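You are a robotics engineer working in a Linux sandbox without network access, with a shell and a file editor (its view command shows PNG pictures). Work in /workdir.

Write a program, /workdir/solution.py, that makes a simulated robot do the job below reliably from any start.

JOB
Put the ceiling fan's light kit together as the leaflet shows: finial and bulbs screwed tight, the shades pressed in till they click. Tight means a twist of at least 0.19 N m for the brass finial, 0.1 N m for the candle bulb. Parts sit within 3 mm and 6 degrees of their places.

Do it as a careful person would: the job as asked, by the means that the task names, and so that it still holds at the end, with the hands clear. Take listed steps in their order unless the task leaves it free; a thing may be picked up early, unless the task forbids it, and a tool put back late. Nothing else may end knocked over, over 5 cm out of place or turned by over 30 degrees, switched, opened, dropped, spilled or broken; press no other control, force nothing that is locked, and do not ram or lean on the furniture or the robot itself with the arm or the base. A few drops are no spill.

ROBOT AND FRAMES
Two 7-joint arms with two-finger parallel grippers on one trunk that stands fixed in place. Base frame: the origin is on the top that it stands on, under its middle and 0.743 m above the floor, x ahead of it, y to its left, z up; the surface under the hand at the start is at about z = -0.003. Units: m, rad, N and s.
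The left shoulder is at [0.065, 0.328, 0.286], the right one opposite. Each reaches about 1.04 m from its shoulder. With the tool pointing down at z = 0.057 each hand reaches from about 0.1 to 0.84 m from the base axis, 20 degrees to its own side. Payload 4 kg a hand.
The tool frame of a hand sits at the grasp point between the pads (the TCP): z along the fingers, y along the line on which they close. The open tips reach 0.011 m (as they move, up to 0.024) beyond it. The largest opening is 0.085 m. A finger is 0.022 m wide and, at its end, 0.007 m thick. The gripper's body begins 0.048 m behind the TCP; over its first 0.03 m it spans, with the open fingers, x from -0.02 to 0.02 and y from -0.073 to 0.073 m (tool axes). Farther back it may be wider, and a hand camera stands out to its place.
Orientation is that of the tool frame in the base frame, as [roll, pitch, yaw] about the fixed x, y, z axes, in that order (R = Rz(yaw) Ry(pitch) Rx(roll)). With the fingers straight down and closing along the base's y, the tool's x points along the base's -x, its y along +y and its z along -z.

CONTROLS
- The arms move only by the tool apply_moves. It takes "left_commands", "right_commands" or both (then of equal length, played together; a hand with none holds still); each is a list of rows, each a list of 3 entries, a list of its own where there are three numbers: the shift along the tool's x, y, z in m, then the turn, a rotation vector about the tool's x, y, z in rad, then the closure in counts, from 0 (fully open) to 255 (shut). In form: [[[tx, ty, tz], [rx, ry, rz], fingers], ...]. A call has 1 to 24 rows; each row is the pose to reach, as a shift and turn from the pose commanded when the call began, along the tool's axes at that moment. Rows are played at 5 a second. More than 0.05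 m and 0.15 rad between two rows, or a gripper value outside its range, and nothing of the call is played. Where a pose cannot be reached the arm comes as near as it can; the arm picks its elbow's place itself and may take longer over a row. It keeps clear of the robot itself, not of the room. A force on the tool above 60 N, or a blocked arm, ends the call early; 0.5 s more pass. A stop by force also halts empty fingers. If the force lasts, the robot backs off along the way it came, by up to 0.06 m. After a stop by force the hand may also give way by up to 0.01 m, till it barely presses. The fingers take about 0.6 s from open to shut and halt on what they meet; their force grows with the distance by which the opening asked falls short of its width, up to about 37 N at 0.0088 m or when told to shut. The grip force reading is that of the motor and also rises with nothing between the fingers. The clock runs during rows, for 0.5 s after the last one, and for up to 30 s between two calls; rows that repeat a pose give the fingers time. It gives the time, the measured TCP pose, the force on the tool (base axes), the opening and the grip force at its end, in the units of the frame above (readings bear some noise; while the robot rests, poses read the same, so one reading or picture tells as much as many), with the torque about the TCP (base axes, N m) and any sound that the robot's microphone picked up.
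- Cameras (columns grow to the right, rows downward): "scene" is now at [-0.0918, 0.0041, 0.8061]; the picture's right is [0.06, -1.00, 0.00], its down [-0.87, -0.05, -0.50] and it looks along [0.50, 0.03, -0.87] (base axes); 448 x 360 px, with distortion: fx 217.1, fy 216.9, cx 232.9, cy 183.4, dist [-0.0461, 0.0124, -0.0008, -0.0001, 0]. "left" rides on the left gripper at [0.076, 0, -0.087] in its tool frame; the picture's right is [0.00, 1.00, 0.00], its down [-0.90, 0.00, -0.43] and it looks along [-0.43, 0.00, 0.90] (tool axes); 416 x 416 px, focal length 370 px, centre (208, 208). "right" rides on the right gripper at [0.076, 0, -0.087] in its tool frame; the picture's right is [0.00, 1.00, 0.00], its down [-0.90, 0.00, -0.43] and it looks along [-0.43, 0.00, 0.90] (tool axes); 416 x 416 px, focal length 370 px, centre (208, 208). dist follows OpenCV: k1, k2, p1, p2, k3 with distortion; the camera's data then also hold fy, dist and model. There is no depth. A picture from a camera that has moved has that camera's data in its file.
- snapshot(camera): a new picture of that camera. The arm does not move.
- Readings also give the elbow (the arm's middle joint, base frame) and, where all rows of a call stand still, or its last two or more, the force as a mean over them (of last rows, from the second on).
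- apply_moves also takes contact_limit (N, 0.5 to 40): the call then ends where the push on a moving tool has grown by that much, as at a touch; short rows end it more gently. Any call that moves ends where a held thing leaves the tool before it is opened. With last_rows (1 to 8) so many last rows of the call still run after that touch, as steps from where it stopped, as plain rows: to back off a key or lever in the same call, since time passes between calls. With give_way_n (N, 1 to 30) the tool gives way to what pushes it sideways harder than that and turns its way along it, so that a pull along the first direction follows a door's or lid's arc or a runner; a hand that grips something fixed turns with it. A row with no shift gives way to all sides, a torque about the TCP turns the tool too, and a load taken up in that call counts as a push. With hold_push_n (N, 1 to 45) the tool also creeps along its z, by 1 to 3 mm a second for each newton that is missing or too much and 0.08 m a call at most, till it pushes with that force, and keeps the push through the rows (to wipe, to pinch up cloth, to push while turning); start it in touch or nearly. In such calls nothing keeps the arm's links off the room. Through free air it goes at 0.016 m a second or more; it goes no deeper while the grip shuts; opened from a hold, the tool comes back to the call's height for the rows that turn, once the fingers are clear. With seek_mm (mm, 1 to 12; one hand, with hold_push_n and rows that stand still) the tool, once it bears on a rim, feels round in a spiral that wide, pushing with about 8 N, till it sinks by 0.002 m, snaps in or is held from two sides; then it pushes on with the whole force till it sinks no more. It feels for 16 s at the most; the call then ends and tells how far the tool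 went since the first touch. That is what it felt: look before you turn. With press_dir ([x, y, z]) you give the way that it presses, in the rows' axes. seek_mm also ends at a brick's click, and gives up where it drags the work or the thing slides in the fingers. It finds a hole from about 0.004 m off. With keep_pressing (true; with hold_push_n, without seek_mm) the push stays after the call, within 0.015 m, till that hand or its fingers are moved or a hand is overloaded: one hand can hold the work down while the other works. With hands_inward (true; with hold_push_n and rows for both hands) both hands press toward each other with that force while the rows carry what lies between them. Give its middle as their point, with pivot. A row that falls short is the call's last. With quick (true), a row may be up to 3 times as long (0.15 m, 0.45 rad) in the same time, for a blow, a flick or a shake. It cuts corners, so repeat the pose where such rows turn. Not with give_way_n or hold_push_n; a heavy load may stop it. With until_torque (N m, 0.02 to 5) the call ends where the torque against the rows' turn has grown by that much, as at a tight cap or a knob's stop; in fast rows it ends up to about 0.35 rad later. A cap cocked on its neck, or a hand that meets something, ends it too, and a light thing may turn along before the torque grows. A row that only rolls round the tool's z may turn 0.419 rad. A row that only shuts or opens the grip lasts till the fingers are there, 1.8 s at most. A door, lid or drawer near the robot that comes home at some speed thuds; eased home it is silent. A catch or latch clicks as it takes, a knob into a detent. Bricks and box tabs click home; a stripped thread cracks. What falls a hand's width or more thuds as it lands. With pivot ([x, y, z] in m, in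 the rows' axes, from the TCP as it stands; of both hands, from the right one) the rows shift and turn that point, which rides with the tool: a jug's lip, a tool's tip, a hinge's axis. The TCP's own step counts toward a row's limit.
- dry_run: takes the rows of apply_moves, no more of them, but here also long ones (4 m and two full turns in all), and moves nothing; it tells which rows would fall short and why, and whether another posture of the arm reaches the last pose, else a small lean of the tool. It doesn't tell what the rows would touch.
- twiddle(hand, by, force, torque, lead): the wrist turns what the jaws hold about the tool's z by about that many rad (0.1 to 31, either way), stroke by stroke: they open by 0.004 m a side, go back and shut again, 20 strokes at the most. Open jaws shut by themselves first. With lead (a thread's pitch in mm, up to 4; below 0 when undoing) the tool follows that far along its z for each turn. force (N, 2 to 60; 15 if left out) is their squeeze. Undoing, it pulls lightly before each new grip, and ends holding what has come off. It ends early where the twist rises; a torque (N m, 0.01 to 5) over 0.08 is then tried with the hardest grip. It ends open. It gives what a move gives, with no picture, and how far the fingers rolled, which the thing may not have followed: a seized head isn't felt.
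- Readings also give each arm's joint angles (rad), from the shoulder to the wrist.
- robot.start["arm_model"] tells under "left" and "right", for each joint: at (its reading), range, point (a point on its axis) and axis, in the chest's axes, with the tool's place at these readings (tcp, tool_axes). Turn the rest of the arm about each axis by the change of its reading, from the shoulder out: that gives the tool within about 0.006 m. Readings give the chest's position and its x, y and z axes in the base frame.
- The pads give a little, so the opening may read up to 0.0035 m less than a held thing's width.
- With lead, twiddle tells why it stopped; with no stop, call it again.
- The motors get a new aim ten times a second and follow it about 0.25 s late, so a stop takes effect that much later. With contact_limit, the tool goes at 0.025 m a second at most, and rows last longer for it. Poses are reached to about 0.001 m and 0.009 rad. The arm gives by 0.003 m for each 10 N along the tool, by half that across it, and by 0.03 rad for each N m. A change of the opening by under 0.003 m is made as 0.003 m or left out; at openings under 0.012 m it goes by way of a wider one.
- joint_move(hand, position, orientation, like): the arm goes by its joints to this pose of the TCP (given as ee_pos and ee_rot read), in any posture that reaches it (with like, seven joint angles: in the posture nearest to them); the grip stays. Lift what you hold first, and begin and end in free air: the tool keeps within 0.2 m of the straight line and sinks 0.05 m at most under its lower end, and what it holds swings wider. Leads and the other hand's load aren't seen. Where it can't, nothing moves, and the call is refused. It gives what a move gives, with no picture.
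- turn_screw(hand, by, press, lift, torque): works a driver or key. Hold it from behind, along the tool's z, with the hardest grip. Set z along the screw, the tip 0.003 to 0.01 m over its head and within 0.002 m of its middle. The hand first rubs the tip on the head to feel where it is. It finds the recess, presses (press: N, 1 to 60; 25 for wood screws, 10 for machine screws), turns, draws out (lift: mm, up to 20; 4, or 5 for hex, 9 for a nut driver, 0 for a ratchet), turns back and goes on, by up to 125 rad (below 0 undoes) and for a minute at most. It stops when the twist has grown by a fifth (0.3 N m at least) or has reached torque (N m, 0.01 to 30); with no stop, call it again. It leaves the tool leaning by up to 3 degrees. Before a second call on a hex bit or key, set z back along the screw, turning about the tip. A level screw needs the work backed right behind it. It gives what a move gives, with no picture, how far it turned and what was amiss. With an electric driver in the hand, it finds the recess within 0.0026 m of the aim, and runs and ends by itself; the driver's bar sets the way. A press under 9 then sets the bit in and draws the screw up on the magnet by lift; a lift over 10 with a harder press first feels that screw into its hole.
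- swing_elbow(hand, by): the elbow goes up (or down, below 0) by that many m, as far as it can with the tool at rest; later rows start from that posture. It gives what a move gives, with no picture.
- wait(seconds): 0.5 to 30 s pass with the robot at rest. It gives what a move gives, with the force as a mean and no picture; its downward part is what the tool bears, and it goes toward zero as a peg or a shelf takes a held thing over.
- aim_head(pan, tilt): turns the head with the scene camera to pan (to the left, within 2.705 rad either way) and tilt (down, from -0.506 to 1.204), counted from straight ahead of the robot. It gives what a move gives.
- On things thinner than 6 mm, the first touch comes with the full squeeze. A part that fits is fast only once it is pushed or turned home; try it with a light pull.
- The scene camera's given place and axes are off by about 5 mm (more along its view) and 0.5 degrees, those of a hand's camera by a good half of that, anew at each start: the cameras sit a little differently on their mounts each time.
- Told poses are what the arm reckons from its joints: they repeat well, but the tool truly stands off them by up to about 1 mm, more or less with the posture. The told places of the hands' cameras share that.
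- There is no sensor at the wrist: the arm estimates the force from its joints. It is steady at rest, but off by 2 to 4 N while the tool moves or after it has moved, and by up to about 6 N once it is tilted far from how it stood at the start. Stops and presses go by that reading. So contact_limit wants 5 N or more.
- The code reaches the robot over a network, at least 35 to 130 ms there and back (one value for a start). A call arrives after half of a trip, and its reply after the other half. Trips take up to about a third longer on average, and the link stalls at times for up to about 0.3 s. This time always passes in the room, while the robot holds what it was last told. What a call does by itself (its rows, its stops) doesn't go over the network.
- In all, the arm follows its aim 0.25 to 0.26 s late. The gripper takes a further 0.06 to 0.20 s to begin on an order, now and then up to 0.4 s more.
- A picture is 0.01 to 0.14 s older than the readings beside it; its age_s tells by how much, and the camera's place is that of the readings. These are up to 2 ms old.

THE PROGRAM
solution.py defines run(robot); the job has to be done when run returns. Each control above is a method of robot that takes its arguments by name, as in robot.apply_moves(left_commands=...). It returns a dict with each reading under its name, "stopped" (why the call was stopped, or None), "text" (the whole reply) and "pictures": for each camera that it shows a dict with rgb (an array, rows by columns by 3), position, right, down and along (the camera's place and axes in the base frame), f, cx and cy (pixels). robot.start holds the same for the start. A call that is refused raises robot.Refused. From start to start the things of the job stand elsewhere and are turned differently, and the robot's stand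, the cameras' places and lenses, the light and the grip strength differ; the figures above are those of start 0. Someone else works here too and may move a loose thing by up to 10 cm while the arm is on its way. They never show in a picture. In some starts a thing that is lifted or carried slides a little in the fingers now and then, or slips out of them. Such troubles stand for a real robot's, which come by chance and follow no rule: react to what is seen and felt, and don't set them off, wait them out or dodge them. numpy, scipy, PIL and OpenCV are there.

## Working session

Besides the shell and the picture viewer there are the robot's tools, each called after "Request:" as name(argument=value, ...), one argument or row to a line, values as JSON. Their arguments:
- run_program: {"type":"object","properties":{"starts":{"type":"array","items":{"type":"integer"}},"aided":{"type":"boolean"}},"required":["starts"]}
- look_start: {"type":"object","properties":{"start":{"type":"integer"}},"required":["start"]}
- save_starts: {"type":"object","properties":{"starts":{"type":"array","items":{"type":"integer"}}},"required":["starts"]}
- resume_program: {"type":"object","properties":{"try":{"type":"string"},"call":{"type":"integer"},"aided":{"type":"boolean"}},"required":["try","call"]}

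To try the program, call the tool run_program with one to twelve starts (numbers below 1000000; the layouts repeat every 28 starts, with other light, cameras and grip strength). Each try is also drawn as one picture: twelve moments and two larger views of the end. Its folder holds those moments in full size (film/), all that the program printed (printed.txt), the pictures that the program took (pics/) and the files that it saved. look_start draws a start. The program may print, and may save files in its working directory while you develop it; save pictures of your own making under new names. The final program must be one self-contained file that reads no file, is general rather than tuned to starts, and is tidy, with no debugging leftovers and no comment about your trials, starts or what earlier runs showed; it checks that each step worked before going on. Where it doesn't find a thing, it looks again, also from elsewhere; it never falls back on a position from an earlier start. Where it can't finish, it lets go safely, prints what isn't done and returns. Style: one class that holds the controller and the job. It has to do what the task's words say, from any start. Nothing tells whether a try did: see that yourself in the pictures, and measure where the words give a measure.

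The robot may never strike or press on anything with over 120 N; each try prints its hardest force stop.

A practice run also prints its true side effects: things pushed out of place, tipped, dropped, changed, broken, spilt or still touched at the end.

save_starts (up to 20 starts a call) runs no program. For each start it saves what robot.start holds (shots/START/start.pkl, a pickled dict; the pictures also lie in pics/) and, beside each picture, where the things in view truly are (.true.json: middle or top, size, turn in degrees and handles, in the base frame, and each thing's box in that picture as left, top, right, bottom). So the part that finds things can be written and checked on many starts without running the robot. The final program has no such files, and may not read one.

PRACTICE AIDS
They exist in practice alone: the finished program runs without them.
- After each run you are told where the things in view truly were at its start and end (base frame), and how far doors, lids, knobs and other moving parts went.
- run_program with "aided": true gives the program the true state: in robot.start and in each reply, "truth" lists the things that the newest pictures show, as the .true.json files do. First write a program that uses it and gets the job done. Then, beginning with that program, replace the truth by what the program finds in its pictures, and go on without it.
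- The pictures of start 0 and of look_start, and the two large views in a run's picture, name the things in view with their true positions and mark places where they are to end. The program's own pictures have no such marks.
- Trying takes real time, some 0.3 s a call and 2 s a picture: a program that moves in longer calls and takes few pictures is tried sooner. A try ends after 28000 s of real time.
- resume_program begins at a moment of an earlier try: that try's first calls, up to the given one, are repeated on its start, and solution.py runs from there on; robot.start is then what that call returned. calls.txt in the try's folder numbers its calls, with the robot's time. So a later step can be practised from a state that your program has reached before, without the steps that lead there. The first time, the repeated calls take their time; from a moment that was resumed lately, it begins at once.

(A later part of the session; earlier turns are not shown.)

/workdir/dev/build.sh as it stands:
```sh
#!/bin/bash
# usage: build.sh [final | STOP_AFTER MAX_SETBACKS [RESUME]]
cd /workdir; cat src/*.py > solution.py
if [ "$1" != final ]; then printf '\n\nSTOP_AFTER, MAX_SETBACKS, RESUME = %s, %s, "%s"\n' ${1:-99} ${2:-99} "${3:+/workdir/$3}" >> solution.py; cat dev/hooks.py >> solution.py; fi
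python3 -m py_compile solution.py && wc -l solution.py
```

```bash
cd /workdir && sed -n 1,270p src/e_job.py
```

```text
    # ------------------------------------------------------------------ fetching a part

    def span(self, grip, slack=0.011):
        """The opening with which the fingers pass a part."""
        return min(grip.width * self.scale + slack, OPEN)

    def grasps(self, part, grip):
        """Ways to take a part where it lies: TCPs, tool axes, their worth, and how each holds it."""
        lean, side, spin = (grid.ravel() for grid in np.meshgrid(np.radians(grip.leans), [0, np.pi], around(48)))
        spun = part.R @ turn(np.outer(spin, UP))
        R = spun @ turn([0, grip.flare, 0]) @ turn(np.outer(lean, [1, 0, 0])) @ turn(np.outer(side, UP)) @ DOWN_AXES
        sound = (R[:, 2, 2] < -0.3) & (np.abs(R[:, 2, 1]) < (1 if grip.out else 0.5))
        lean, side, spun, R = lean[sound], side[sound], spun[sound], R[sound]
        across, depth = np.tile(PAD_SPOTS.T, len(grip.ups))
        up = np.repeat(grip.ups, len(PAD_SPOTS))
        touch = np.array([grip.out + 0 * up, 0 * up, up]) * self.scale
        spots = np.array([across, 0 * up, tip_reach(grip.width * self.scale) - depth])
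        p = part.p + np.swapaxes(spun @ touch - R @ spots, 1, 2)
        local = hand_balls(self.span(grip, grip.slack))
        points = p[:, :, None] + np.einsum('nij,bj->nbi', R, local[:, :3])[:, None]
        balls = np.concatenate([points, np.broadcast_to(local[:, 3:], points.shape[:-1] + (1,))], -1)
        r, h = SECTION[part.kind].T * self.scale
        lowest = np.min(part.p[2] + h * part.R[2, 2] - r * np.hypot(*part.R[:2, 2]))
        ground = np.clip(lowest, self.table + 0.001, self.table + 0.006)
        gap = np.min([self.gaps(balls, self.things(part)) - 0.0015, self.gaps(balls, [part]) + 0.002,
                      balls[..., 2] - balls[..., 3] - ground], axis=(0, 3))
        worth = 1000 * (np.minimum(depth, 0.009 - 0.7 * np.abs(across)) + 0.15 * depth - 0.3 * np.abs(up - up[0])
                        + 4 * np.minimum(gap, 0) + 1.6 * np.minimum(gap, 0.003) + 0.15 * np.minimum(gap, 0.01))
        best = np.arange(len(R)), worth.argmax(1)
        worth = worth[best] - 2 * np.minimum(lean, np.pi / 2) ** 2 - 4 * R[:, 2, 2]
        for place, way in self.foiled:
            worth -= 10 * np.exp(-20 * np.sum((R[..., 2] - way) ** 2, 1)) * (np.linalg.norm(part.p - place) < 0.03)
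        return p[best], R, worth, list(zip(lean, side))

    def seatings(self, hand, held):
        """Rates the ways to lower a held part into a free seat: postures, merits, seats and tool axes."""
        rise = RISE[held.kind]
        seats = [index for index in SEATS[held.kind] if (held.kind, index) not in self.mounted for _ in range(24)]
        R = np.tile(spins(24) @ held.R.T, (len(seats) // 24, 1, 1))
        feet = np.array([self.seat(index) for index in seats])
        stops = [feet + height * self.scale * UP - R @ held.p for height in (CARRY, rise.top + 0.015, rise.dropped)]
        stops.append(stops[-1] - 0.05 * R[..., 2])
        q, merit = self.stances(hand, stops, R, self.span(held.grip), overlap=0.004)
        if abs(held.R[1, 2]) > 0.9:  # held by its ends, with a finger under it
            merit[:] = -np.inf
        remote = np.linalg.norm(feet - self.arms['right' if self.facing > 0 else 'left'].base, axis=1)
        return q, merit + 10 * (remote - remote.max()), seats, R

    def plans(self, part):
        """Good ways to take a part, best first; one from which it can't go straight to a seat counts far less."""
        plans = []
        for grip in GRIPS[part.kind]:
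            p, R, worth, holds = self.grasps(part, grip)
            for hand in HANDS if holds else []:
                stops = [p - BACK * R[..., 2], p, p + BACK * UP]
                q, merit = self.stances(hand, stops, R, self.span(grip, grip.slack), overlap=0.006)
                for i in {holds[i]: i for i in np.argsort(merit + worth)}.values():
                    plans.append(Record(worth=merit[i] + worth[i] + self.random.normal(0, 0.1 + self.tries / 4),
                                        part=part, hand=hand, q=q[i], held=self.as_held(part, p[i], R[i], grip)))
        good = []
        for plan in sorted(plans, key=lambda each: -each.worth):
            if plan.worth > max([each.worth - 2 for each in good] + [-100]):
                onward = self.seatings(plan.hand, plan.held)[1].max()
                plan.worth, plan.direct = plan.worth + max(onward, -14), np.isfinite(onward)
                good.append(plan)
        return sorted(good, key=lambda each: -each.worth)

    def choose(self, kind):
        """The part of that kind which is easiest to get."""
        if all(t.kind != kind for t in self.loose):
            self.search([kind], self.hints[:-3:-1], self.random.normal(0, 0.02, 2))
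        parts = [part for part in self.loose if part.kind == kind]
        if not parts:
            self.vain_searches, self.phantoms = min(self.vain_searches + 1, 3), []
            raise RuntimeError(f'no {kind} is to be seen')
        plans = [plan for part in parts for plan in self.plans(part)] if len(parts) > 1 else []
        return max(plans, key=lambda each: each.worth).part if plans else parts[0]

    def fetch(self, part):
        """Looks at a part closely and takes it up, unless it has gone."""
        hands = [plan.hand for plan in self.plans(part)[:1]] or HANDS
        self.park(OTHER[hands[0]])
        views = self.look_twice(hands, self.marks(part), 0.18 + self.height(part.kind) / 2, 0.9, part)
        self.review(views, part.p, 0.12)
        if all(t is not part for t in self.loose) or not self.confirm(part, views, tilts(part.R[:, 2])):
            return
        plans = self.plans(part)
        if all(plan.worth < CRAMPED for plan in plans) and self.make_room(part):
            return
        if not plans:
            self.forget(part)
            raise RuntimeError(f'no hand can get at the {part.kind}')
        hand, grip = plans[0].hand, plans[0].held.grip
        plans = [plan for plan in plans if plan.hand == hand and plan.held.grip is grip]
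        self.park(OTHER[hand])
        self.grip(hand, self.span(grip, grip.slack))
        held = plans[self.travel(hand, np.array([plan.q for plan in plans]), [plan.worth for plan in plans])].held
        view = self.snap(hand)
        there = self.refit(part, views + [view], self.things()) and self.match(part, [view], self.things()) > FAINT
        self.forget(part)
        if not there:
            return
        R = part.R @ held.R.T
        p = part.p - R @ held.p
        self.reach_round(hand, part, p, R)
        self.grip(hand, 0)
        self.held[hand] = self.as_held(part, *self.pose(hand), grip)
        self.check_grip(hand)
        self.vain_searches = 0
        self.lift(hand)

    def make_room(self, part):
        """Fetches the nearest neighbour that is easy to get, if a part has one; tells whether it has."""
        def distance(other):
            return np.linalg.norm(self.middle(other) - self.middle(part))
        for other in sorted(self.loose, key=distance):
            if other.kind in SEATS and 0 < distance(other) < 0.12:
                if any(plan.worth > CRAMPED / 2 for plan in self.plans(other)):
                    self.fetch(other)
                    return True
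        return False

    def lift(self, hand):
        """Takes a gripped part up; one that reaches under the fitter is first drawn out sideways."""
        def cost(out):
            slide = balls + np.linspace(0, np.r_[out, 0], 6)[:, None]
            rise = slide[-1] + np.linspace(0, np.r_[BACK * UP, 0], 12)[:, None]
            rubs = -np.minimum(self.gaps(slide, self.things()).min(1), 0).mean()
            return (self.gaps(rise, [self.fitter]).min() < 0) + np.linalg.norm(out) * (1 + 500 * rubs)

        (p, R), ease = self.pose(hand), 0.005 * UP
        balls = self.standing_balls(hand, self.held[hand]) + np.r_[ease, 0]
        best = min(np.vstack([far * level(around(12)) for far in (0, 0.015, 0.03, 0.05)]), key=cost)
        self.move(hand, p + best + ease, R, step=0.005)
        self.move(hand, p + best + BACK * UP, R, step=0.012)

    def reach_round(self, hand, part, p, R):
        """Slides the open fingers round a part; where one meets a neighbour, tries a little to the side."""
        asides = np.outer([-0.002, 0.002], R[:, 1])
        pads = hand_balls(self.opening(hand))[:PADS]
        room = [self.gaps(np.column_stack([p + aside + pads[:, :3] @ R.T, pads[:, 3]]), self.things()).min()
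                for aside in asides]
        for aside in [0, *asides[np.argsort(room)[::-1]]]:
            self.move(hand, p + aside - 0.045 * R[:, 2], R)
            self.move(hand, p + aside, R, step=0.005, contact_limit=TOUCH)
            if (p - self.pose(hand)[0]) @ R[:, 2] < 0.0035:
                return
        self.foiled.append((part.p, R[:, 2]))
        raise RuntimeError(f'the fingers did not get round the {part.kind}')

    def secure_bulb(self):
        """Bulbs may roll a little once the board is touched: one that might roll off it is taken up first."""
        risks = []
        for board, bulb in itertools.permutations(self.loose, 2):
            if (board.kind, bulb.kind) == ('board', 'bulb') and abs(bulb.R[2, 2]) < 0.5:
                belly = bulb.p + bulb.R[:, 2] * GRIPS['bulb'][0].ups[0] * self.scale
                for way in np.outer([1, -1], unit(np.cross(bulb.R[:, 2], UP))):
                    steps = np.arange(-0.003, ROLL, 0.001)
                    track = (belly + np.outer(steps, way) - board.p) @ board.R / self.scale
                    off = (np.abs(track) > FACE['board'][2])[:, :2].any(1)
                    if off[-1] and not off[0]:
                        risks.append((steps[off.argmax()] + ROLL / 2 * way @ unit(self.fitter.p - board.p), bulb))
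        if risks:
            self.fetch(min(risks, key=lambda risk: risk[0])[1])
        self.settled = not risks or any(self.held.values())

    def put_down(self, hand):
        """Lays what a hand holds on a clear spot, if it can so that a better grip is to be had."""
        held = self.held[hand]
        held.R = frame(held.R[:, 2], np.array([0.01, 1, 0]))
        self.park(OTHER[hand])
        spots = self.fitter.p + 0.03 * np.array([(x, self.facing * y, 0) for x in range(-11, 11) for y in range(-8, 6)])
        spots = spots[np.abs(np.linalg.norm(spots - self.arms[hand].base, axis=1) - 0.55) < 0.22]
        room = self.gaps(np.column_stack([spots + 0.02 * UP, np.full(len(spots), 0.08)]), self.things())
        room -= 0.03 / (1 + self.tries) * np.linalg.norm(spots - self.pose(hand)[0], axis=1)
        spots = spots[np.argsort(-room + self.random.normal(0, 0.004, len(room)))[:6]]
        lays = [self.thing(held.kind, spot + rise * UP - R[:, 2] * self.height(held.kind) / 2, R)
                for spot in spots for rise, turns in self.rests(held.kind)[held.kind == 'bulb':3] for R in turns[::2]]
        R = np.vstack([lay.R @ spins(12) @ held.R.T for lay in lays])
        p = np.repeat([lay.p for lay in lays], 12, 0) - R @ held.p
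        q, merit = self.stances(hand, [p + 0.06 * UP, p], R, self.span(held.grip))
        slopes = np.arcsin(np.clip(R[:, 2] @ held.R[:, 2], -1, 1))
        merit -= 10 * np.abs(R[:, 2, 1]) + 40 * np.abs(np.sin(2 * slopes))
        for i in np.argsort(-merit.reshape(-1, 12).max(1))[:16]:
            if any(plan.direct for plan in self.plans(lays[i])[:1]):
                merit[12 * i:12 * i + 12] += 20
                break
        i = self.travel(hand, q, merit)
        self.move(hand, p[i] + 0.02 * UP, R[i])
        self.move(hand, p[i] - 0.015 * UP, R[i], step=0.003, contact_limit=TOUCH)
        self.loose.append(self.load(hand))
        self.let_go(hand, self.span(held.grip))

    def let_go(self, hand, width):
        """Opens a hand and draws it back; from a pinched wall it goes along that wall."""
        held, self.held[hand] = self.held[hand], None
        way = unit(held.R[:, 2] * [1, 0, 1]) if held and held.grip.out else -UP
        self.grip(hand, width)
        p, R = self.pose(hand)
        self.move(hand, p + BACK * R @ way, R, step=0.015)

    # ------------------------------------------------------------------ setting a part in

    def check_fitter(self, views, others=()):
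        """Brings the place of the fitter, which stands loose, up to date; gives the views trued on it."""
        fitter = self.thing('fitter', np.r_[self.fitter.p[:2], self.table], self.fitter.R)
        others = self.things(self.fitter) + list(others)
        views = self.fit([(fitter, SPREAD['fitter'])], views, others, 10)
        fitter.score = self.match(fitter, views, others)
        if fitter.score < FAINT or np.linalg.norm(fitter.p - self.fitter.p) > 0.01:
            raise RuntimeError('the fitter is not where it was')
        self.fitter = fitter
        return views

    def measure_load(self, hand, views):
        """Finds anew how a part sits in the fingers, where it may have slid or swung, and the fitter under it."""
        part, R = self.load(hand), self.pose(hand)[1]
        part.R = frame(part.R[:, 2], R[:, 1])
        spread = [0.0015, 0.004, 0.004, 0.1, 0.05 if part.kind in ('bulb', 'shade') else 0.01, 0]
        views = self.check_fitter(views, [part])
        for swings, slide in (([0.25, -0.25], 0.005), ([0.5, -0.5, 0.8, -0.8], 0.011), ([0.15, -0.15], 0.004)):
            if part.score < SURE:
                self.refit(part, views, self.things(), np.outer(swings, R[:, 1]),
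                           slide * level(around(7)) @ R[:, [0, 2, 1]].T, spread, FAINT)
        if part.score < SEEN:
            raise RuntimeError(f'the {part.kind} is not to be made out in the hand')
        self.fit([(part, np.divide(spread, 3)), (self.fitter, SPREAD['fitter'])], views, self.things(), 3)
        self.held[hand] = self.as_held(part, *self.pose(hand), self.held[hand].grip)
        return part

    def carry(self, hand, point, **limits):
        """Takes the lower end of the held part straight to a point, with the part upright."""
        R = righting(self.load(hand).R[:, 2]) @ self.pose(hand)[1]
        return self.move(hand, point - R @ self.held[hand].p, R, **limits)

    def has_dropped(self, part, index):
        """Whether a part has gone past the seat's rim."""
        rise = RISE[part.kind]
        off = part.p - self.seat(index, (rise.rim + rise.dropped) / 2)
        return off[2] < 0 and np.hypot(*off[:2]) < 0.004

    def set_in(self, hand):
        """Lowers the held part into a seat while the other hand watches, and lets go once it is in."""
        kind, grip, watcher = self.held[hand].kind, self.held[hand].grip, OTHER[hand]
        rise = RISE[kind]
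        q, merit, seats, _ = self.seatings(hand, self.held[hand])
        if not np.isfinite(merit.max()):
            return self.put_down(hand)
        index, self.clicked = seats[self.travel(hand, q, merit)], False
        balls, down = self.standing_balls(hand, self.held[hand]), (rise.dropped - CARRY) * self.scale * UP
        shifts = [*np.linspace(0, down, 4), down - BACK * self.pose(hand)[1][:, 2]]
        self.claimed[hand] = np.vstack([balls + np.r_[shift, 0.01] for shift in shifts])
        self.check_fitter([self.look([watcher], self.marks(self.fitter), 0.38, 0.7, but=self.fitter)])
        for attempt in range(3):
            self.carry(hand, self.seat(index, rise.top + 0.016))
            views = self.look_twice([watcher], self.marks(self.load(hand))[:10], 0.17 + self.height(kind) / 2, 0.5)
            self.measure_load(hand, views + [self.snap(hand)])
            for shift in [0 * UP, *0.0014 * attempt * level(around(6) + attempt)][:7 if attempt else 1]:
                self.carry(hand, self.seat(index, rise.top + 0.008) + shift)
                self.carry(hand, self.seat(index, rise.top + 0.004) + shift)
                if kind == 'shade':
                    self.carry(hand, self.seat(index, rise.rim + 0.008) + shift, step=0.005, contact_limit=TOUCH)
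                self.carry(hand, self.seat(index, rise.dropped - 0.002) + shift, step=0.003, contact_limit=TOUCH)
                if self.has_dropped(self.load(hand), index) and self.seen_dropped(self.load(hand), index, watcher):
                    self.let_go(hand, self.span(grip))
                    self.mounted[kind, index] = rise.dropped
                    if not self.seen_dropped(self.seated(kind, index), index, watcher):
                        raise RuntimeError(f'the {kind} did not stay in its seat')
                    self.claimed[hand] = NO_BALLS
```

```bash
cd /workdir && sed -n 271,503p src/e_job.py; cat dev/hooks.py
```

```text
                    return None
                self.carry(hand, np.r_[self.load(hand).p[:2], self.seat(index, rise.top + 0.008)[2]], step=0.01)
        raise RuntimeError(f'the {kind} does not go in')

    def gauge(self, part, index, views):
        """Fits the fitter and a part that stands in one of its seats; gives the part as seen, or None."""
        known = dict(self.mounted)
        self.mounted.pop((part.kind, index), None)
        try:
            views = self.check_fitter(views, [part])
            trials = [self.thing(part.kind, self.seat(index, height), part.R)
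                      for height in sorted(set(vars(RISE[part.kind]).values()))]
            for trial in trials:
                self.fit([(trial, [0.001, 0.001, 0.003, 0.03, 0.03, 0])], views, self.things(), 4)
                trial.score = self.match(trial, views, self.things())
        finally:
            self.mounted = known
        best = max(trials, key=lambda t: t.score - 12 * min(abs(t.p[2] - part.p[2]), 0.006))
        return best if best.score > FAINT else None

    def seen_dropped(self, part, index, watcher):
        """Whether a part is seen down in its seat; one that is hard to make out is looked at from elsewhere."""
        view = self.snap(watcher)
        seen = self.gauge(part, index, [view]) or self.gauge(part, index, [
            self.look([watcher], self.marks(part), 0.2, 0.5, [view], self.fitter), self.snap(OTHER[watcher])])
        return seen and self.has_dropped(seen, index)

    # ------------------------------------------------------------------ making a part fast

    def overhead(self, hand, p, width, rolls):
        """For each angle of the last joint, the posture over p with the tool straight down, and a merit."""
        q, merit = self.stances(hand, [p + BACK * UP, p], spins(8) @ DOWN_AXES, width, overlap=0.01)
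        merit[np.abs(q[:, 4]) > 1] = -np.inf
        q = np.tile(q[merit.argmax()], (len(rolls), 1))
        q[:, 6] = np.array(rolls) * self.arms[hand].axes[6, 2]
        return q, merit.max()

    def holds(self, hand, index):
        """Rates the ways to hold the fitter by a cup but the given one: postures, merits, cups and grips."""
        cups, bearing, lean, side = (grid.ravel() for grid in np.meshgrid(
            [k for k in range(4) if k != index], np.linspace(-1.4, 1.4, 11), np.radians([30, 45, 60, 72]), [0, np.pi]))
        R = (self.fitter.R @ turn(np.outer((cups + 1) * np.pi / 2 + bearing, UP)) @ turn(np.outer(lean, [1, 0, 0]))
             @ turn(np.outer(side, UP)) @ DOWN_AXES)
        p = np.array([self.seat(k, 0.047) for k in cups]) - 0.01 * R[..., 2]
        width = 2 * self.radius('cup') + 0.012
        q, merit = self.stances(hand, [p - BACK * R[..., 2], p], R, width, overlap=-0.003)
        able = np.flatnonzero(np.isfinite(merit))
        for i, balls in zip(able, self.arm_balls(hand, q[able], width) if len(able) else []):
            gap = apart(np.vstack([balls, balls + np.r_[BACK * R[i, :, 2], 0]]), self.claimed[OTHER[hand]]).min()
            merit[i] += 100 * min(gap - 0.05, 0) if gap > 0.015 else -np.inf
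        return Record(q=q, merit=merit - np.abs(bearing), p=(p - self.fitter.p) @ self.fitter.R,
                      R=self.fitter.R.T @ R, width=width)

    def hold_fitter(self, index, p, width):
        """Has one hand hold the fitter so that the other can turn freely at p; tells which that is."""
        offers = []
        for hand in HANDS:
            q, merit = self.overhead(hand, p, width, np.linspace(-STROKE / 2, STROKE / 2, 13))
            balls = self.arm_balls(hand, q, width)[:, PADS:].reshape(-1, 4)
            self.claimed[hand] = np.vstack([balls, balls - np.r_[BACK * UP, 0]])
            holds = self.holds(OTHER[hand], index)
            offers.append((merit + holds.merit.max(), hand, q[0], holds))
        merit, hand, q, holds = max(offers, key=lambda offer: offer[0])
        helper = OTHER[hand]
        self.claimed = {hand: NO_BALLS, helper: NO_BALLS}
        if not np.isfinite(merit):
            raise RuntimeError('there is no room for both hands at the fitter')
        self.park(hand)
        self.grip(helper, holds.width)
        i = self.travel(helper, holds.q, holds.merit)
        self.check_fitter([self.snap(helper)])
        cup, R = self.fitter.p + self.fitter.R @ holds.p[i], self.fitter.R @ holds.R[i]
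        self.move(helper, cup - 0.03 * R[:, 2], R)
        self.move(helper, cup, R, step=0.005, contact_limit=TOUCH)
        self.grip(helper, 0)
        if abs(self.opening(helper) - 2 * self.radius('cup')) > 0.005:
            raise RuntimeError('the fitter is not between the fingers')
        self.grip(hand, width)
        self.travel(hand, q[None])
        return hand

    def roll(self, hand, axes, angle, sink=0.0, step=0.41, first=1, **limits):
        """Rolls the tool about its z to that angle from the given axes, after some still rows, and sinks it."""
        twist = angle - rotation_vector(axes.T @ self.pose(hand)[1])[2]
        count = int(np.ceil(abs(twist) / step + 1e-6))
        shares = np.r_[np.zeros(first), np.arange(1, count + 1) / count][:24, None]
        stopped = self.play(hand, shares * sink * UP, shares * twist * UP, **limits)
        if not stopped and shares[-1, 0] < 1:
            return self.roll(hand, axes, angle, (1 - shares[-1, 0]) * sink, step, **limits)
        return stopped

    def screw(self, kind, index):
        """Turns a part down its thread, stroke by stroke, till it is tight."""
        rise, grip = RISE[kind], GRIPS[kind][0]
        width, above = self.span(grip, 0.0135), grip.ups[0] + (tip_reach(grip.width) - 0.009) / self.scale
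        hand = self.hold_fitter(index, self.seat(index, rise.dropped + above), width)
        self.check_fitter([self.snap(hand)])
        R = frame(-UP, self.pose(hand)[1][:, 0])
        axes, height, lead = R @ turn(STROKE / 2 * UP), self.mounted[kind, index], THREAD[kind] * STROKE / (2 * np.pi)
        self.move(hand, self.seat(index, height + above + 0.03), R)
        if self.move(hand, self.seat(index, height + above), R, step=0.005, contact_limit=TOUCH):
            raise RuntimeError(f'the fingers did not get round the {kind}')
        stops = 0
        for _ in range(int((rise.dropped - rise.home) / lead) + 7):
            sink = min(lead, height - rise.home)
            self.closure[hand] = 255
            stopped = self.roll(hand, axes, STROKE / 2, sink, first=3, until_torque=TIGHT,
                                step=0.3 if height - rise.home > 1.7 * lead else 0.14)
            stops = stops + 1 if stopped else 0
            if stops == 2:
                break
            height -= sink
            self.grip(hand, width)
            self.roll(hand, axes, -STROKE / 2)
        self.let_go(hand, width)
        self.let_go(OTHER[hand], 2 * self.radius('cup') + 0.012)
        self.park(hand)
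        self.mounted[kind, index] = height
        part = self.seated(kind, index)
        seen = self.gauge(part, index, self.look_twice([OTHER[hand]], self.marks(part), 0.22, 0.4))
        if not seen or seen.p[2] > self.seat(index, rise.home + 0.003)[2] or stops < 2:
            raise RuntimeError(f'the {kind} is not tight')

    def press(self, kind, index):
        """Reaches into a shade, either side of its bulb, and bears on the rim with the knuckles till it clicks."""
        width = 2 * (SHADE_MOUTH * self.scale - KNUCKLE[0])
        rim = RISE[kind].dropped + (self.height(kind) + tip_reach(width)) / self.scale
        outward = unit(self.seat(index) - self.fitter.p)
        axes = spins(24) @ DOWN_AXES
        stops = [self.seat(index, rim) + height * UP for height in (BACK, -KNUCKLE[1] / 2)]
        offers = [(hand, *self.stances(hand, stops, axes, width, overlap=0.005)) for hand in HANDS]
        hand, q, merit = max(offers, key=lambda offer: offer[2].max())
        self.park(OTHER[hand])
        R = axes[self.travel(hand, q, merit + 3 * axes[..., 0] @ outward)]
        self.grip(hand, width)
        self.check_fitter([self.snap(hand)])
        p = self.seat(index, rim)
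        self.move(hand, p + 0.02 * UP, R)
        idle, pushed = self.now[hand + '_ft_force'][2], np.zeros(3)
        self.move(hand, p - KNUCKLE[1] * UP, R, step=0.005, contact_limit=2 * TOUCH)
        while not self.clicked and self.now[hand + '_ft_force'][2] - idle < HARDEST and pushed[2] < 0.045:
            step = np.r_[(p - self.pose(hand)[0])[:2], -0.003] @ R
            self.play(hand, [step / 2, step], np.zeros((2, 3)))
            pushed += step
        self.play(hand, np.linspace(0, -pushed, 5), np.zeros((5, 3)))
        self.move(hand, p + BACK * UP, R, step=0.012)
        if not self.clicked:
            raise RuntimeError('the shade did not click')

    # ------------------------------------------------------------------ the job

    def withdraw(self):
        """Takes both hands clear of the work; a carried part stays in its hand."""
        self.claimed = {hand: NO_BALLS for hand in HANDS}
        for hand in HANDS:
            p, R = self.pose(hand)
            if self.held[hand]:
                self.move(hand, p + max(self.table + CARRY - self.load(hand).p[2], 0) * UP, R, step=0.015)
            elif self.gaps(self.standing_balls(hand)[:PADS], self.things()).min() < 0.015 or p[2] < 0.12:
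                self.let_go(hand, min(self.opening(hand) + 0.01 * (self.closure[hand] == 255), OPEN))
        for hand in sorted(HANDS, key=lambda each: -self.pose(each)[0][2]):
            self.park(hand)

    def next_step(self):
        """Does what the leaflet asks for next."""
        kind = self.undone()[0]
        waiting = [index for index in SEATS[kind] if (kind, index) in self.mounted.keys() - self.done]
        if not self.settled and self.tries < 3 and not self.mounted:
            self.secure_bulb()
        elif waiting:
            if kind in THREAD:
                self.screw(kind, waiting[0])
            elif kind == 'shade' and not self.clicked:
                self.press(kind, waiting[0])
            self.mounted[kind, waiting[0]] = RISE[kind].home
            self.done.add((kind, waiting[0]))
        elif not any(self.held.values()):
            self.fetch(self.choose(kind))
        for hand in HANDS:
            if self.held[hand] and self.held[hand].kind == kind:
                self.set_in(hand)
            elif self.held[hand]:
                self.put_down(hand)

    def undone(self):
        return [kind for kind in SEATS for index in SEATS[kind] if (kind, index) not in self.done]

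    def take_stock(self):
        """After a setback, sees where the fitter is and whether the part last set in is still there."""
        self.withdraw()
        views = self.look_twice(self.free_hands(), self.marks(self.fitter), 0.45, 1.2, self.fitter)
        if not self.refit(self.fitter, views, self.fixed):
            views = self.look_twice([views[0].hand], self.random.normal(self.fitter.p, 0.1, (8, 3)), 0.7, 1.2)
            self.fitter = self.find_one('fitter', views, self.fitter.p, 0.3)
        self.park(views[0].hand)
        for kind, index in self.mounted.keys() - self.done:
            part = self.seated(kind, index)
            views = self.look_twice(self.free_hands(), self.marks(part), 0.24, 0.6)
            self.park(views[0].hand)
            seen = self.gauge(part, index, views)
            if not seen or not self.has_dropped(seen, index):
                del self.mounted[kind, index]
                self.hints.append(part.p)

    def assemble(self):
        """Works through the leaflet, takes stock after each setback, and ends with the hands empty and clear."""
        ready, upset = False, False
        while self.undone() and self.tries < 24:
            left = len(self.undone())
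            try:
                if not ready:
                    self.get_ready()
                elif upset:
                    self.take_stock()
                ready, upset = True, False
                self.next_step()
            except (RuntimeError, self.robot.Refused) as setback:
                print(f'Setback: {setback}.')
                upset = True
            self.tries = self.tries + 1 if len(self.undone()) == left else 0
        try:
            self.withdraw()
            for hand in HANDS:
                if self.held[hand]:
                    self.put_down(hand)
                    self.park(hand)
        except (RuntimeError, self.robot.Refused) as setback:
            print(f'The hands could not be taken clear: {setback}.')
        print('Not done: ' + ', '.join(self.undone()) + '.' if self.undone() else 'The light kit is put together.')


def run(robot):
    LightKit(robot).assemble()


# ---------------------------------------------------------------- DEV HOOKS
import pickle, time, copy, traceback
np.set_printoptions(precision=4, suppress=True, linewidth=200)
_T = open('trace.txt', 'w'); _Q = open('joints.txt', 'w'); _V = open('views.pkl', 'wb'); _D = [0]; _N = [0]; _TR = [None]; _C0 = time.process_time()
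def _log(k, *a):
    print('%6.1f %5.0f ' % (k.now['t'], time.process_time() - _C0) + ' ' * _D[0] + ' '.join(str(x) for x in a), file=_T, flush=True)
def _fmt(k, x):
    if isinstance(x, Record):
        if hasattr(x, 'kind'):
            m = k.middle(x); e = ''
            c = [np.array(t['centre']) - m for t in (_TR[0] or []) if t['name'].endswith(x.kind)]
            if c: e = ' err' + str(np.round(min(c, key=np.linalg.norm) * 1e3, 1))
            return '<%s %s %s %.2f%s>' % (x.kind, m, np.round(x.R[:, 2 if x.kind in SECTION else 0], 2), x.score, e)
        if hasattr(x, 'rgb'): return 'v%d' % x.n
        if hasattr(x, 'direct'):
            if not hasattr(x, 'hand'): return 'noplan'
            R = x.part.R @ x.held.R.T
            return 'plan(%.1f %s direct=%s z=%s lean=%.0f)' % (x.worth, x.hand, x.direct, np.round(R[:, 2], 2), np.degrees(np.arccos(np.clip(-x.held.R[2, 2], -1, 1))))
        return 'rec'
    if isinstance(x, (list, tuple)): return '[' + ' '.join(_fmt(k, y) for y in x) + ']' if len(x) < 5 else '[..]'
    if isinstance(x, np.ndarray): return str(x) if x.size <= 7 else '.'
    if isinstance(x, float): return '%.4f' % x
    return str(x)[:90]
def _wrap(name, post=None, pre=False):
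    f = getattr(LightKit, name)
    def g(k, *a, **kw):
        if pre: _log(k, '>' + name, *[_fmt(k, x) for x in a]); _D[0] += 1
        try: r = f(k, *a, **kw)
        except Exception as e:
            _log(k, '!' + name, repr(e)[:300]); raise
        finally: _D[0] -= pre
        if post: post(k, r, *a, **kw)
        elif not pre or r is not None: _log(k, name, *[_fmt(k, x) for x in a], '->', _fmt(k, r))
        return r
    setattr(LightKit, name, g)
def _state(k): return {n: v for n, v in vars(k).items() if n not in ('robot', 'now')}, {n: v for n, v in k.now.items() if n != 'pictures'}
class _Spy:
    def __init__(s, r): s.r = r; s.n = 0
    def __getattr__(s, n):
        f = getattr(s.r, n)
        if n in ('start', 'Refused'): return f
        def g(**kw):
            s.last = f(**kw); s.n += 1; return s.last
        return g
def _snap(k, v, hand):
    v.n = _N[0]; _N[0] += 1; r = k.robot.last; _TR[0] = r.get('truth')
    pickle.dump(dict(n=v.n, hand=hand, pic=r['pictures'][hand], balls=v.balls, truth=r.get('truth'), state=_state(k)), _V); _V.flush()
    _log(k, 'snap', hand, 'v%d' % v.n, np.round(v.at, 3), np.round(v.axes[:, 2], 2))
def _call(k, r, control, **kw):
    h = kw.get('hand') or ('left' if 'left_commands' in kw else 'right'); n = k.now
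    e = ' dq %.2f' % np.abs(k.joints(h) - kw['like']).max() + ' q' + str(np.round(k.joints(h), 2)) if 'like' in kw else ' F%s M%s w%s rows%d' % (n[h + '_ft_force'], n[h + '_moment'][2], n[h + '_gripper_width'], len(kw.get(h + '_commands', [])))
    if control == 'apply_moves': print(k.robot.n, h[0], k.joints(h), n[h + '_elbow'], np.round(k.pose(h)[1][:, 2], 3), [l for l in n['text'].splitlines() if not l.startswith(('left_', 'right_', 'chest', 'head', 't:'))], file=_Q, flush=True)
    _log(k, '#%d' % k.robot.n, control[:5], h[0], n[h + '_ee_pos'], e, (r or '')[:110], n.get('heard') or '')
def _move(k, r, hand, p, R, **kw):
    e = k.pose(hand)[0] - p
    if np.linalg.norm(e) > 0.0008: _log(k, '   off', np.round(e * 1e3, 1))
_wrap('snap', _snap); _wrap('call', _call); _wrap('move', _move)
_find = LightKit.find; _refit = LightKit.refit
_wrap('refit', lambda k, r, t, views, *a, **kw: _log(k, 'refit', _fmt(k, t), _fmt(k, views), r))
_refit2 = LightKit.refit
def _quiet(k, *a):
    LightKit.refit = _refit
    try: return _find(k, *a)
    finally: LightKit.refit = _refit2
LightKit.find = _quiet
_wrap('find', lambda k, r, kind, *a: [_log(k, 'found', _fmt(k, t)) for t in r[:6]] or _log(k, 'found no', kind))
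_wrap('plans', lambda k, r, part: _log(k, 'plans', _fmt(k, part), len(r), _fmt(k, r[:1])))
_wrap('check_fitter', lambda k, r, views, *a: _log(k, 'fitter', _fmt(k, k.fitter), _fmt(k, views), *[np.round((b.at - a.at) * 1e3, 1) for a, b in zip(views, r)]))
for _n in ('gauge', 'has_dropped', 'measure_load'): _wrap(_n)
for _n in ('fetch', 'set_in', 'screw', 'press', 'put_down', 'take_stock', 'get_ready', 'search', 'hold_fitter', 'withdraw', 'let_go', 'secure_bulb'): _wrap(_n, pre=True)
_step = LightKit.next_step
def _next(k):
    pickle.dump(_state(k)[0], open('state%d.pkl' % k.robot.n, 'wb')); _log(k, 'STEP at call', k.robot.n, 'scale %.3f table %.4f' % (k.scale, k.table))
    if len(k.done) >= STOP_AFTER: raise SystemExit
    return _step(k)
LightKit.next_step = _next
_stock = LightKit.take_stock; _S = [0]
def _st(k):
    _S[0] += 1
    if _S[0] > MAX_SETBACKS: raise SystemExit
    return _stock(k)
LightKit.take_stock = _st
def run(robot):
    robot = _Spy(robot)
    if RESUME:
        k = LightKit.__new__(LightKit); k.phantoms = []; k.vain_searches = 0; vars(k).update(pickle.load(open(RESUME, 'rb'))); k.robot, k.now = robot, robot.start
        robot.n = int(RESUME.split('state')[-1][:-4])
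        if 'left_ee_pos' not in k.now: k.now = robot.wait(seconds=0.5)
        LightKit.get_ready = lambda k: None
    else: k = LightKit(robot)
    try: k.assemble()
    except SystemExit: print('stopped early')
    except Exception: print(traceback.format_exc()[-120:]); _log(k, traceback.format_exc())
    print('t', k.now['t'], 'cpu %.0f' % (time.process_time() - _C0), 'calls', robot.n, 'pics', _N[0], 'undone', k.undone(), 'MB', __import__('resource').getrusage(0).ru_maxrss // 1024)
```

```bash
cd /workdir && dev/build.sh 99 14 && cat src/*.py > bak/v060.py && cat tmp/t.sh
```

```text
1525 solution.py
#!/bin/bash
# t.sh RUN START FROM_T TO_T [grep -v pattern] : compact trace between two robot times
f=$(printf '/workdir/runs/%03d_start%s/trace.txt' $1 $2)
awk -v a=$3 -v b=$4 '$1>=a && $1<=b' $f | grep -v "${5:-#[0-9]* joint}" | sed 's/stopped in row/row/; s/; the commanded.*one *//; s/; the commanded.*//; s/  */ /g' | cut -c1-${W:-190}
```

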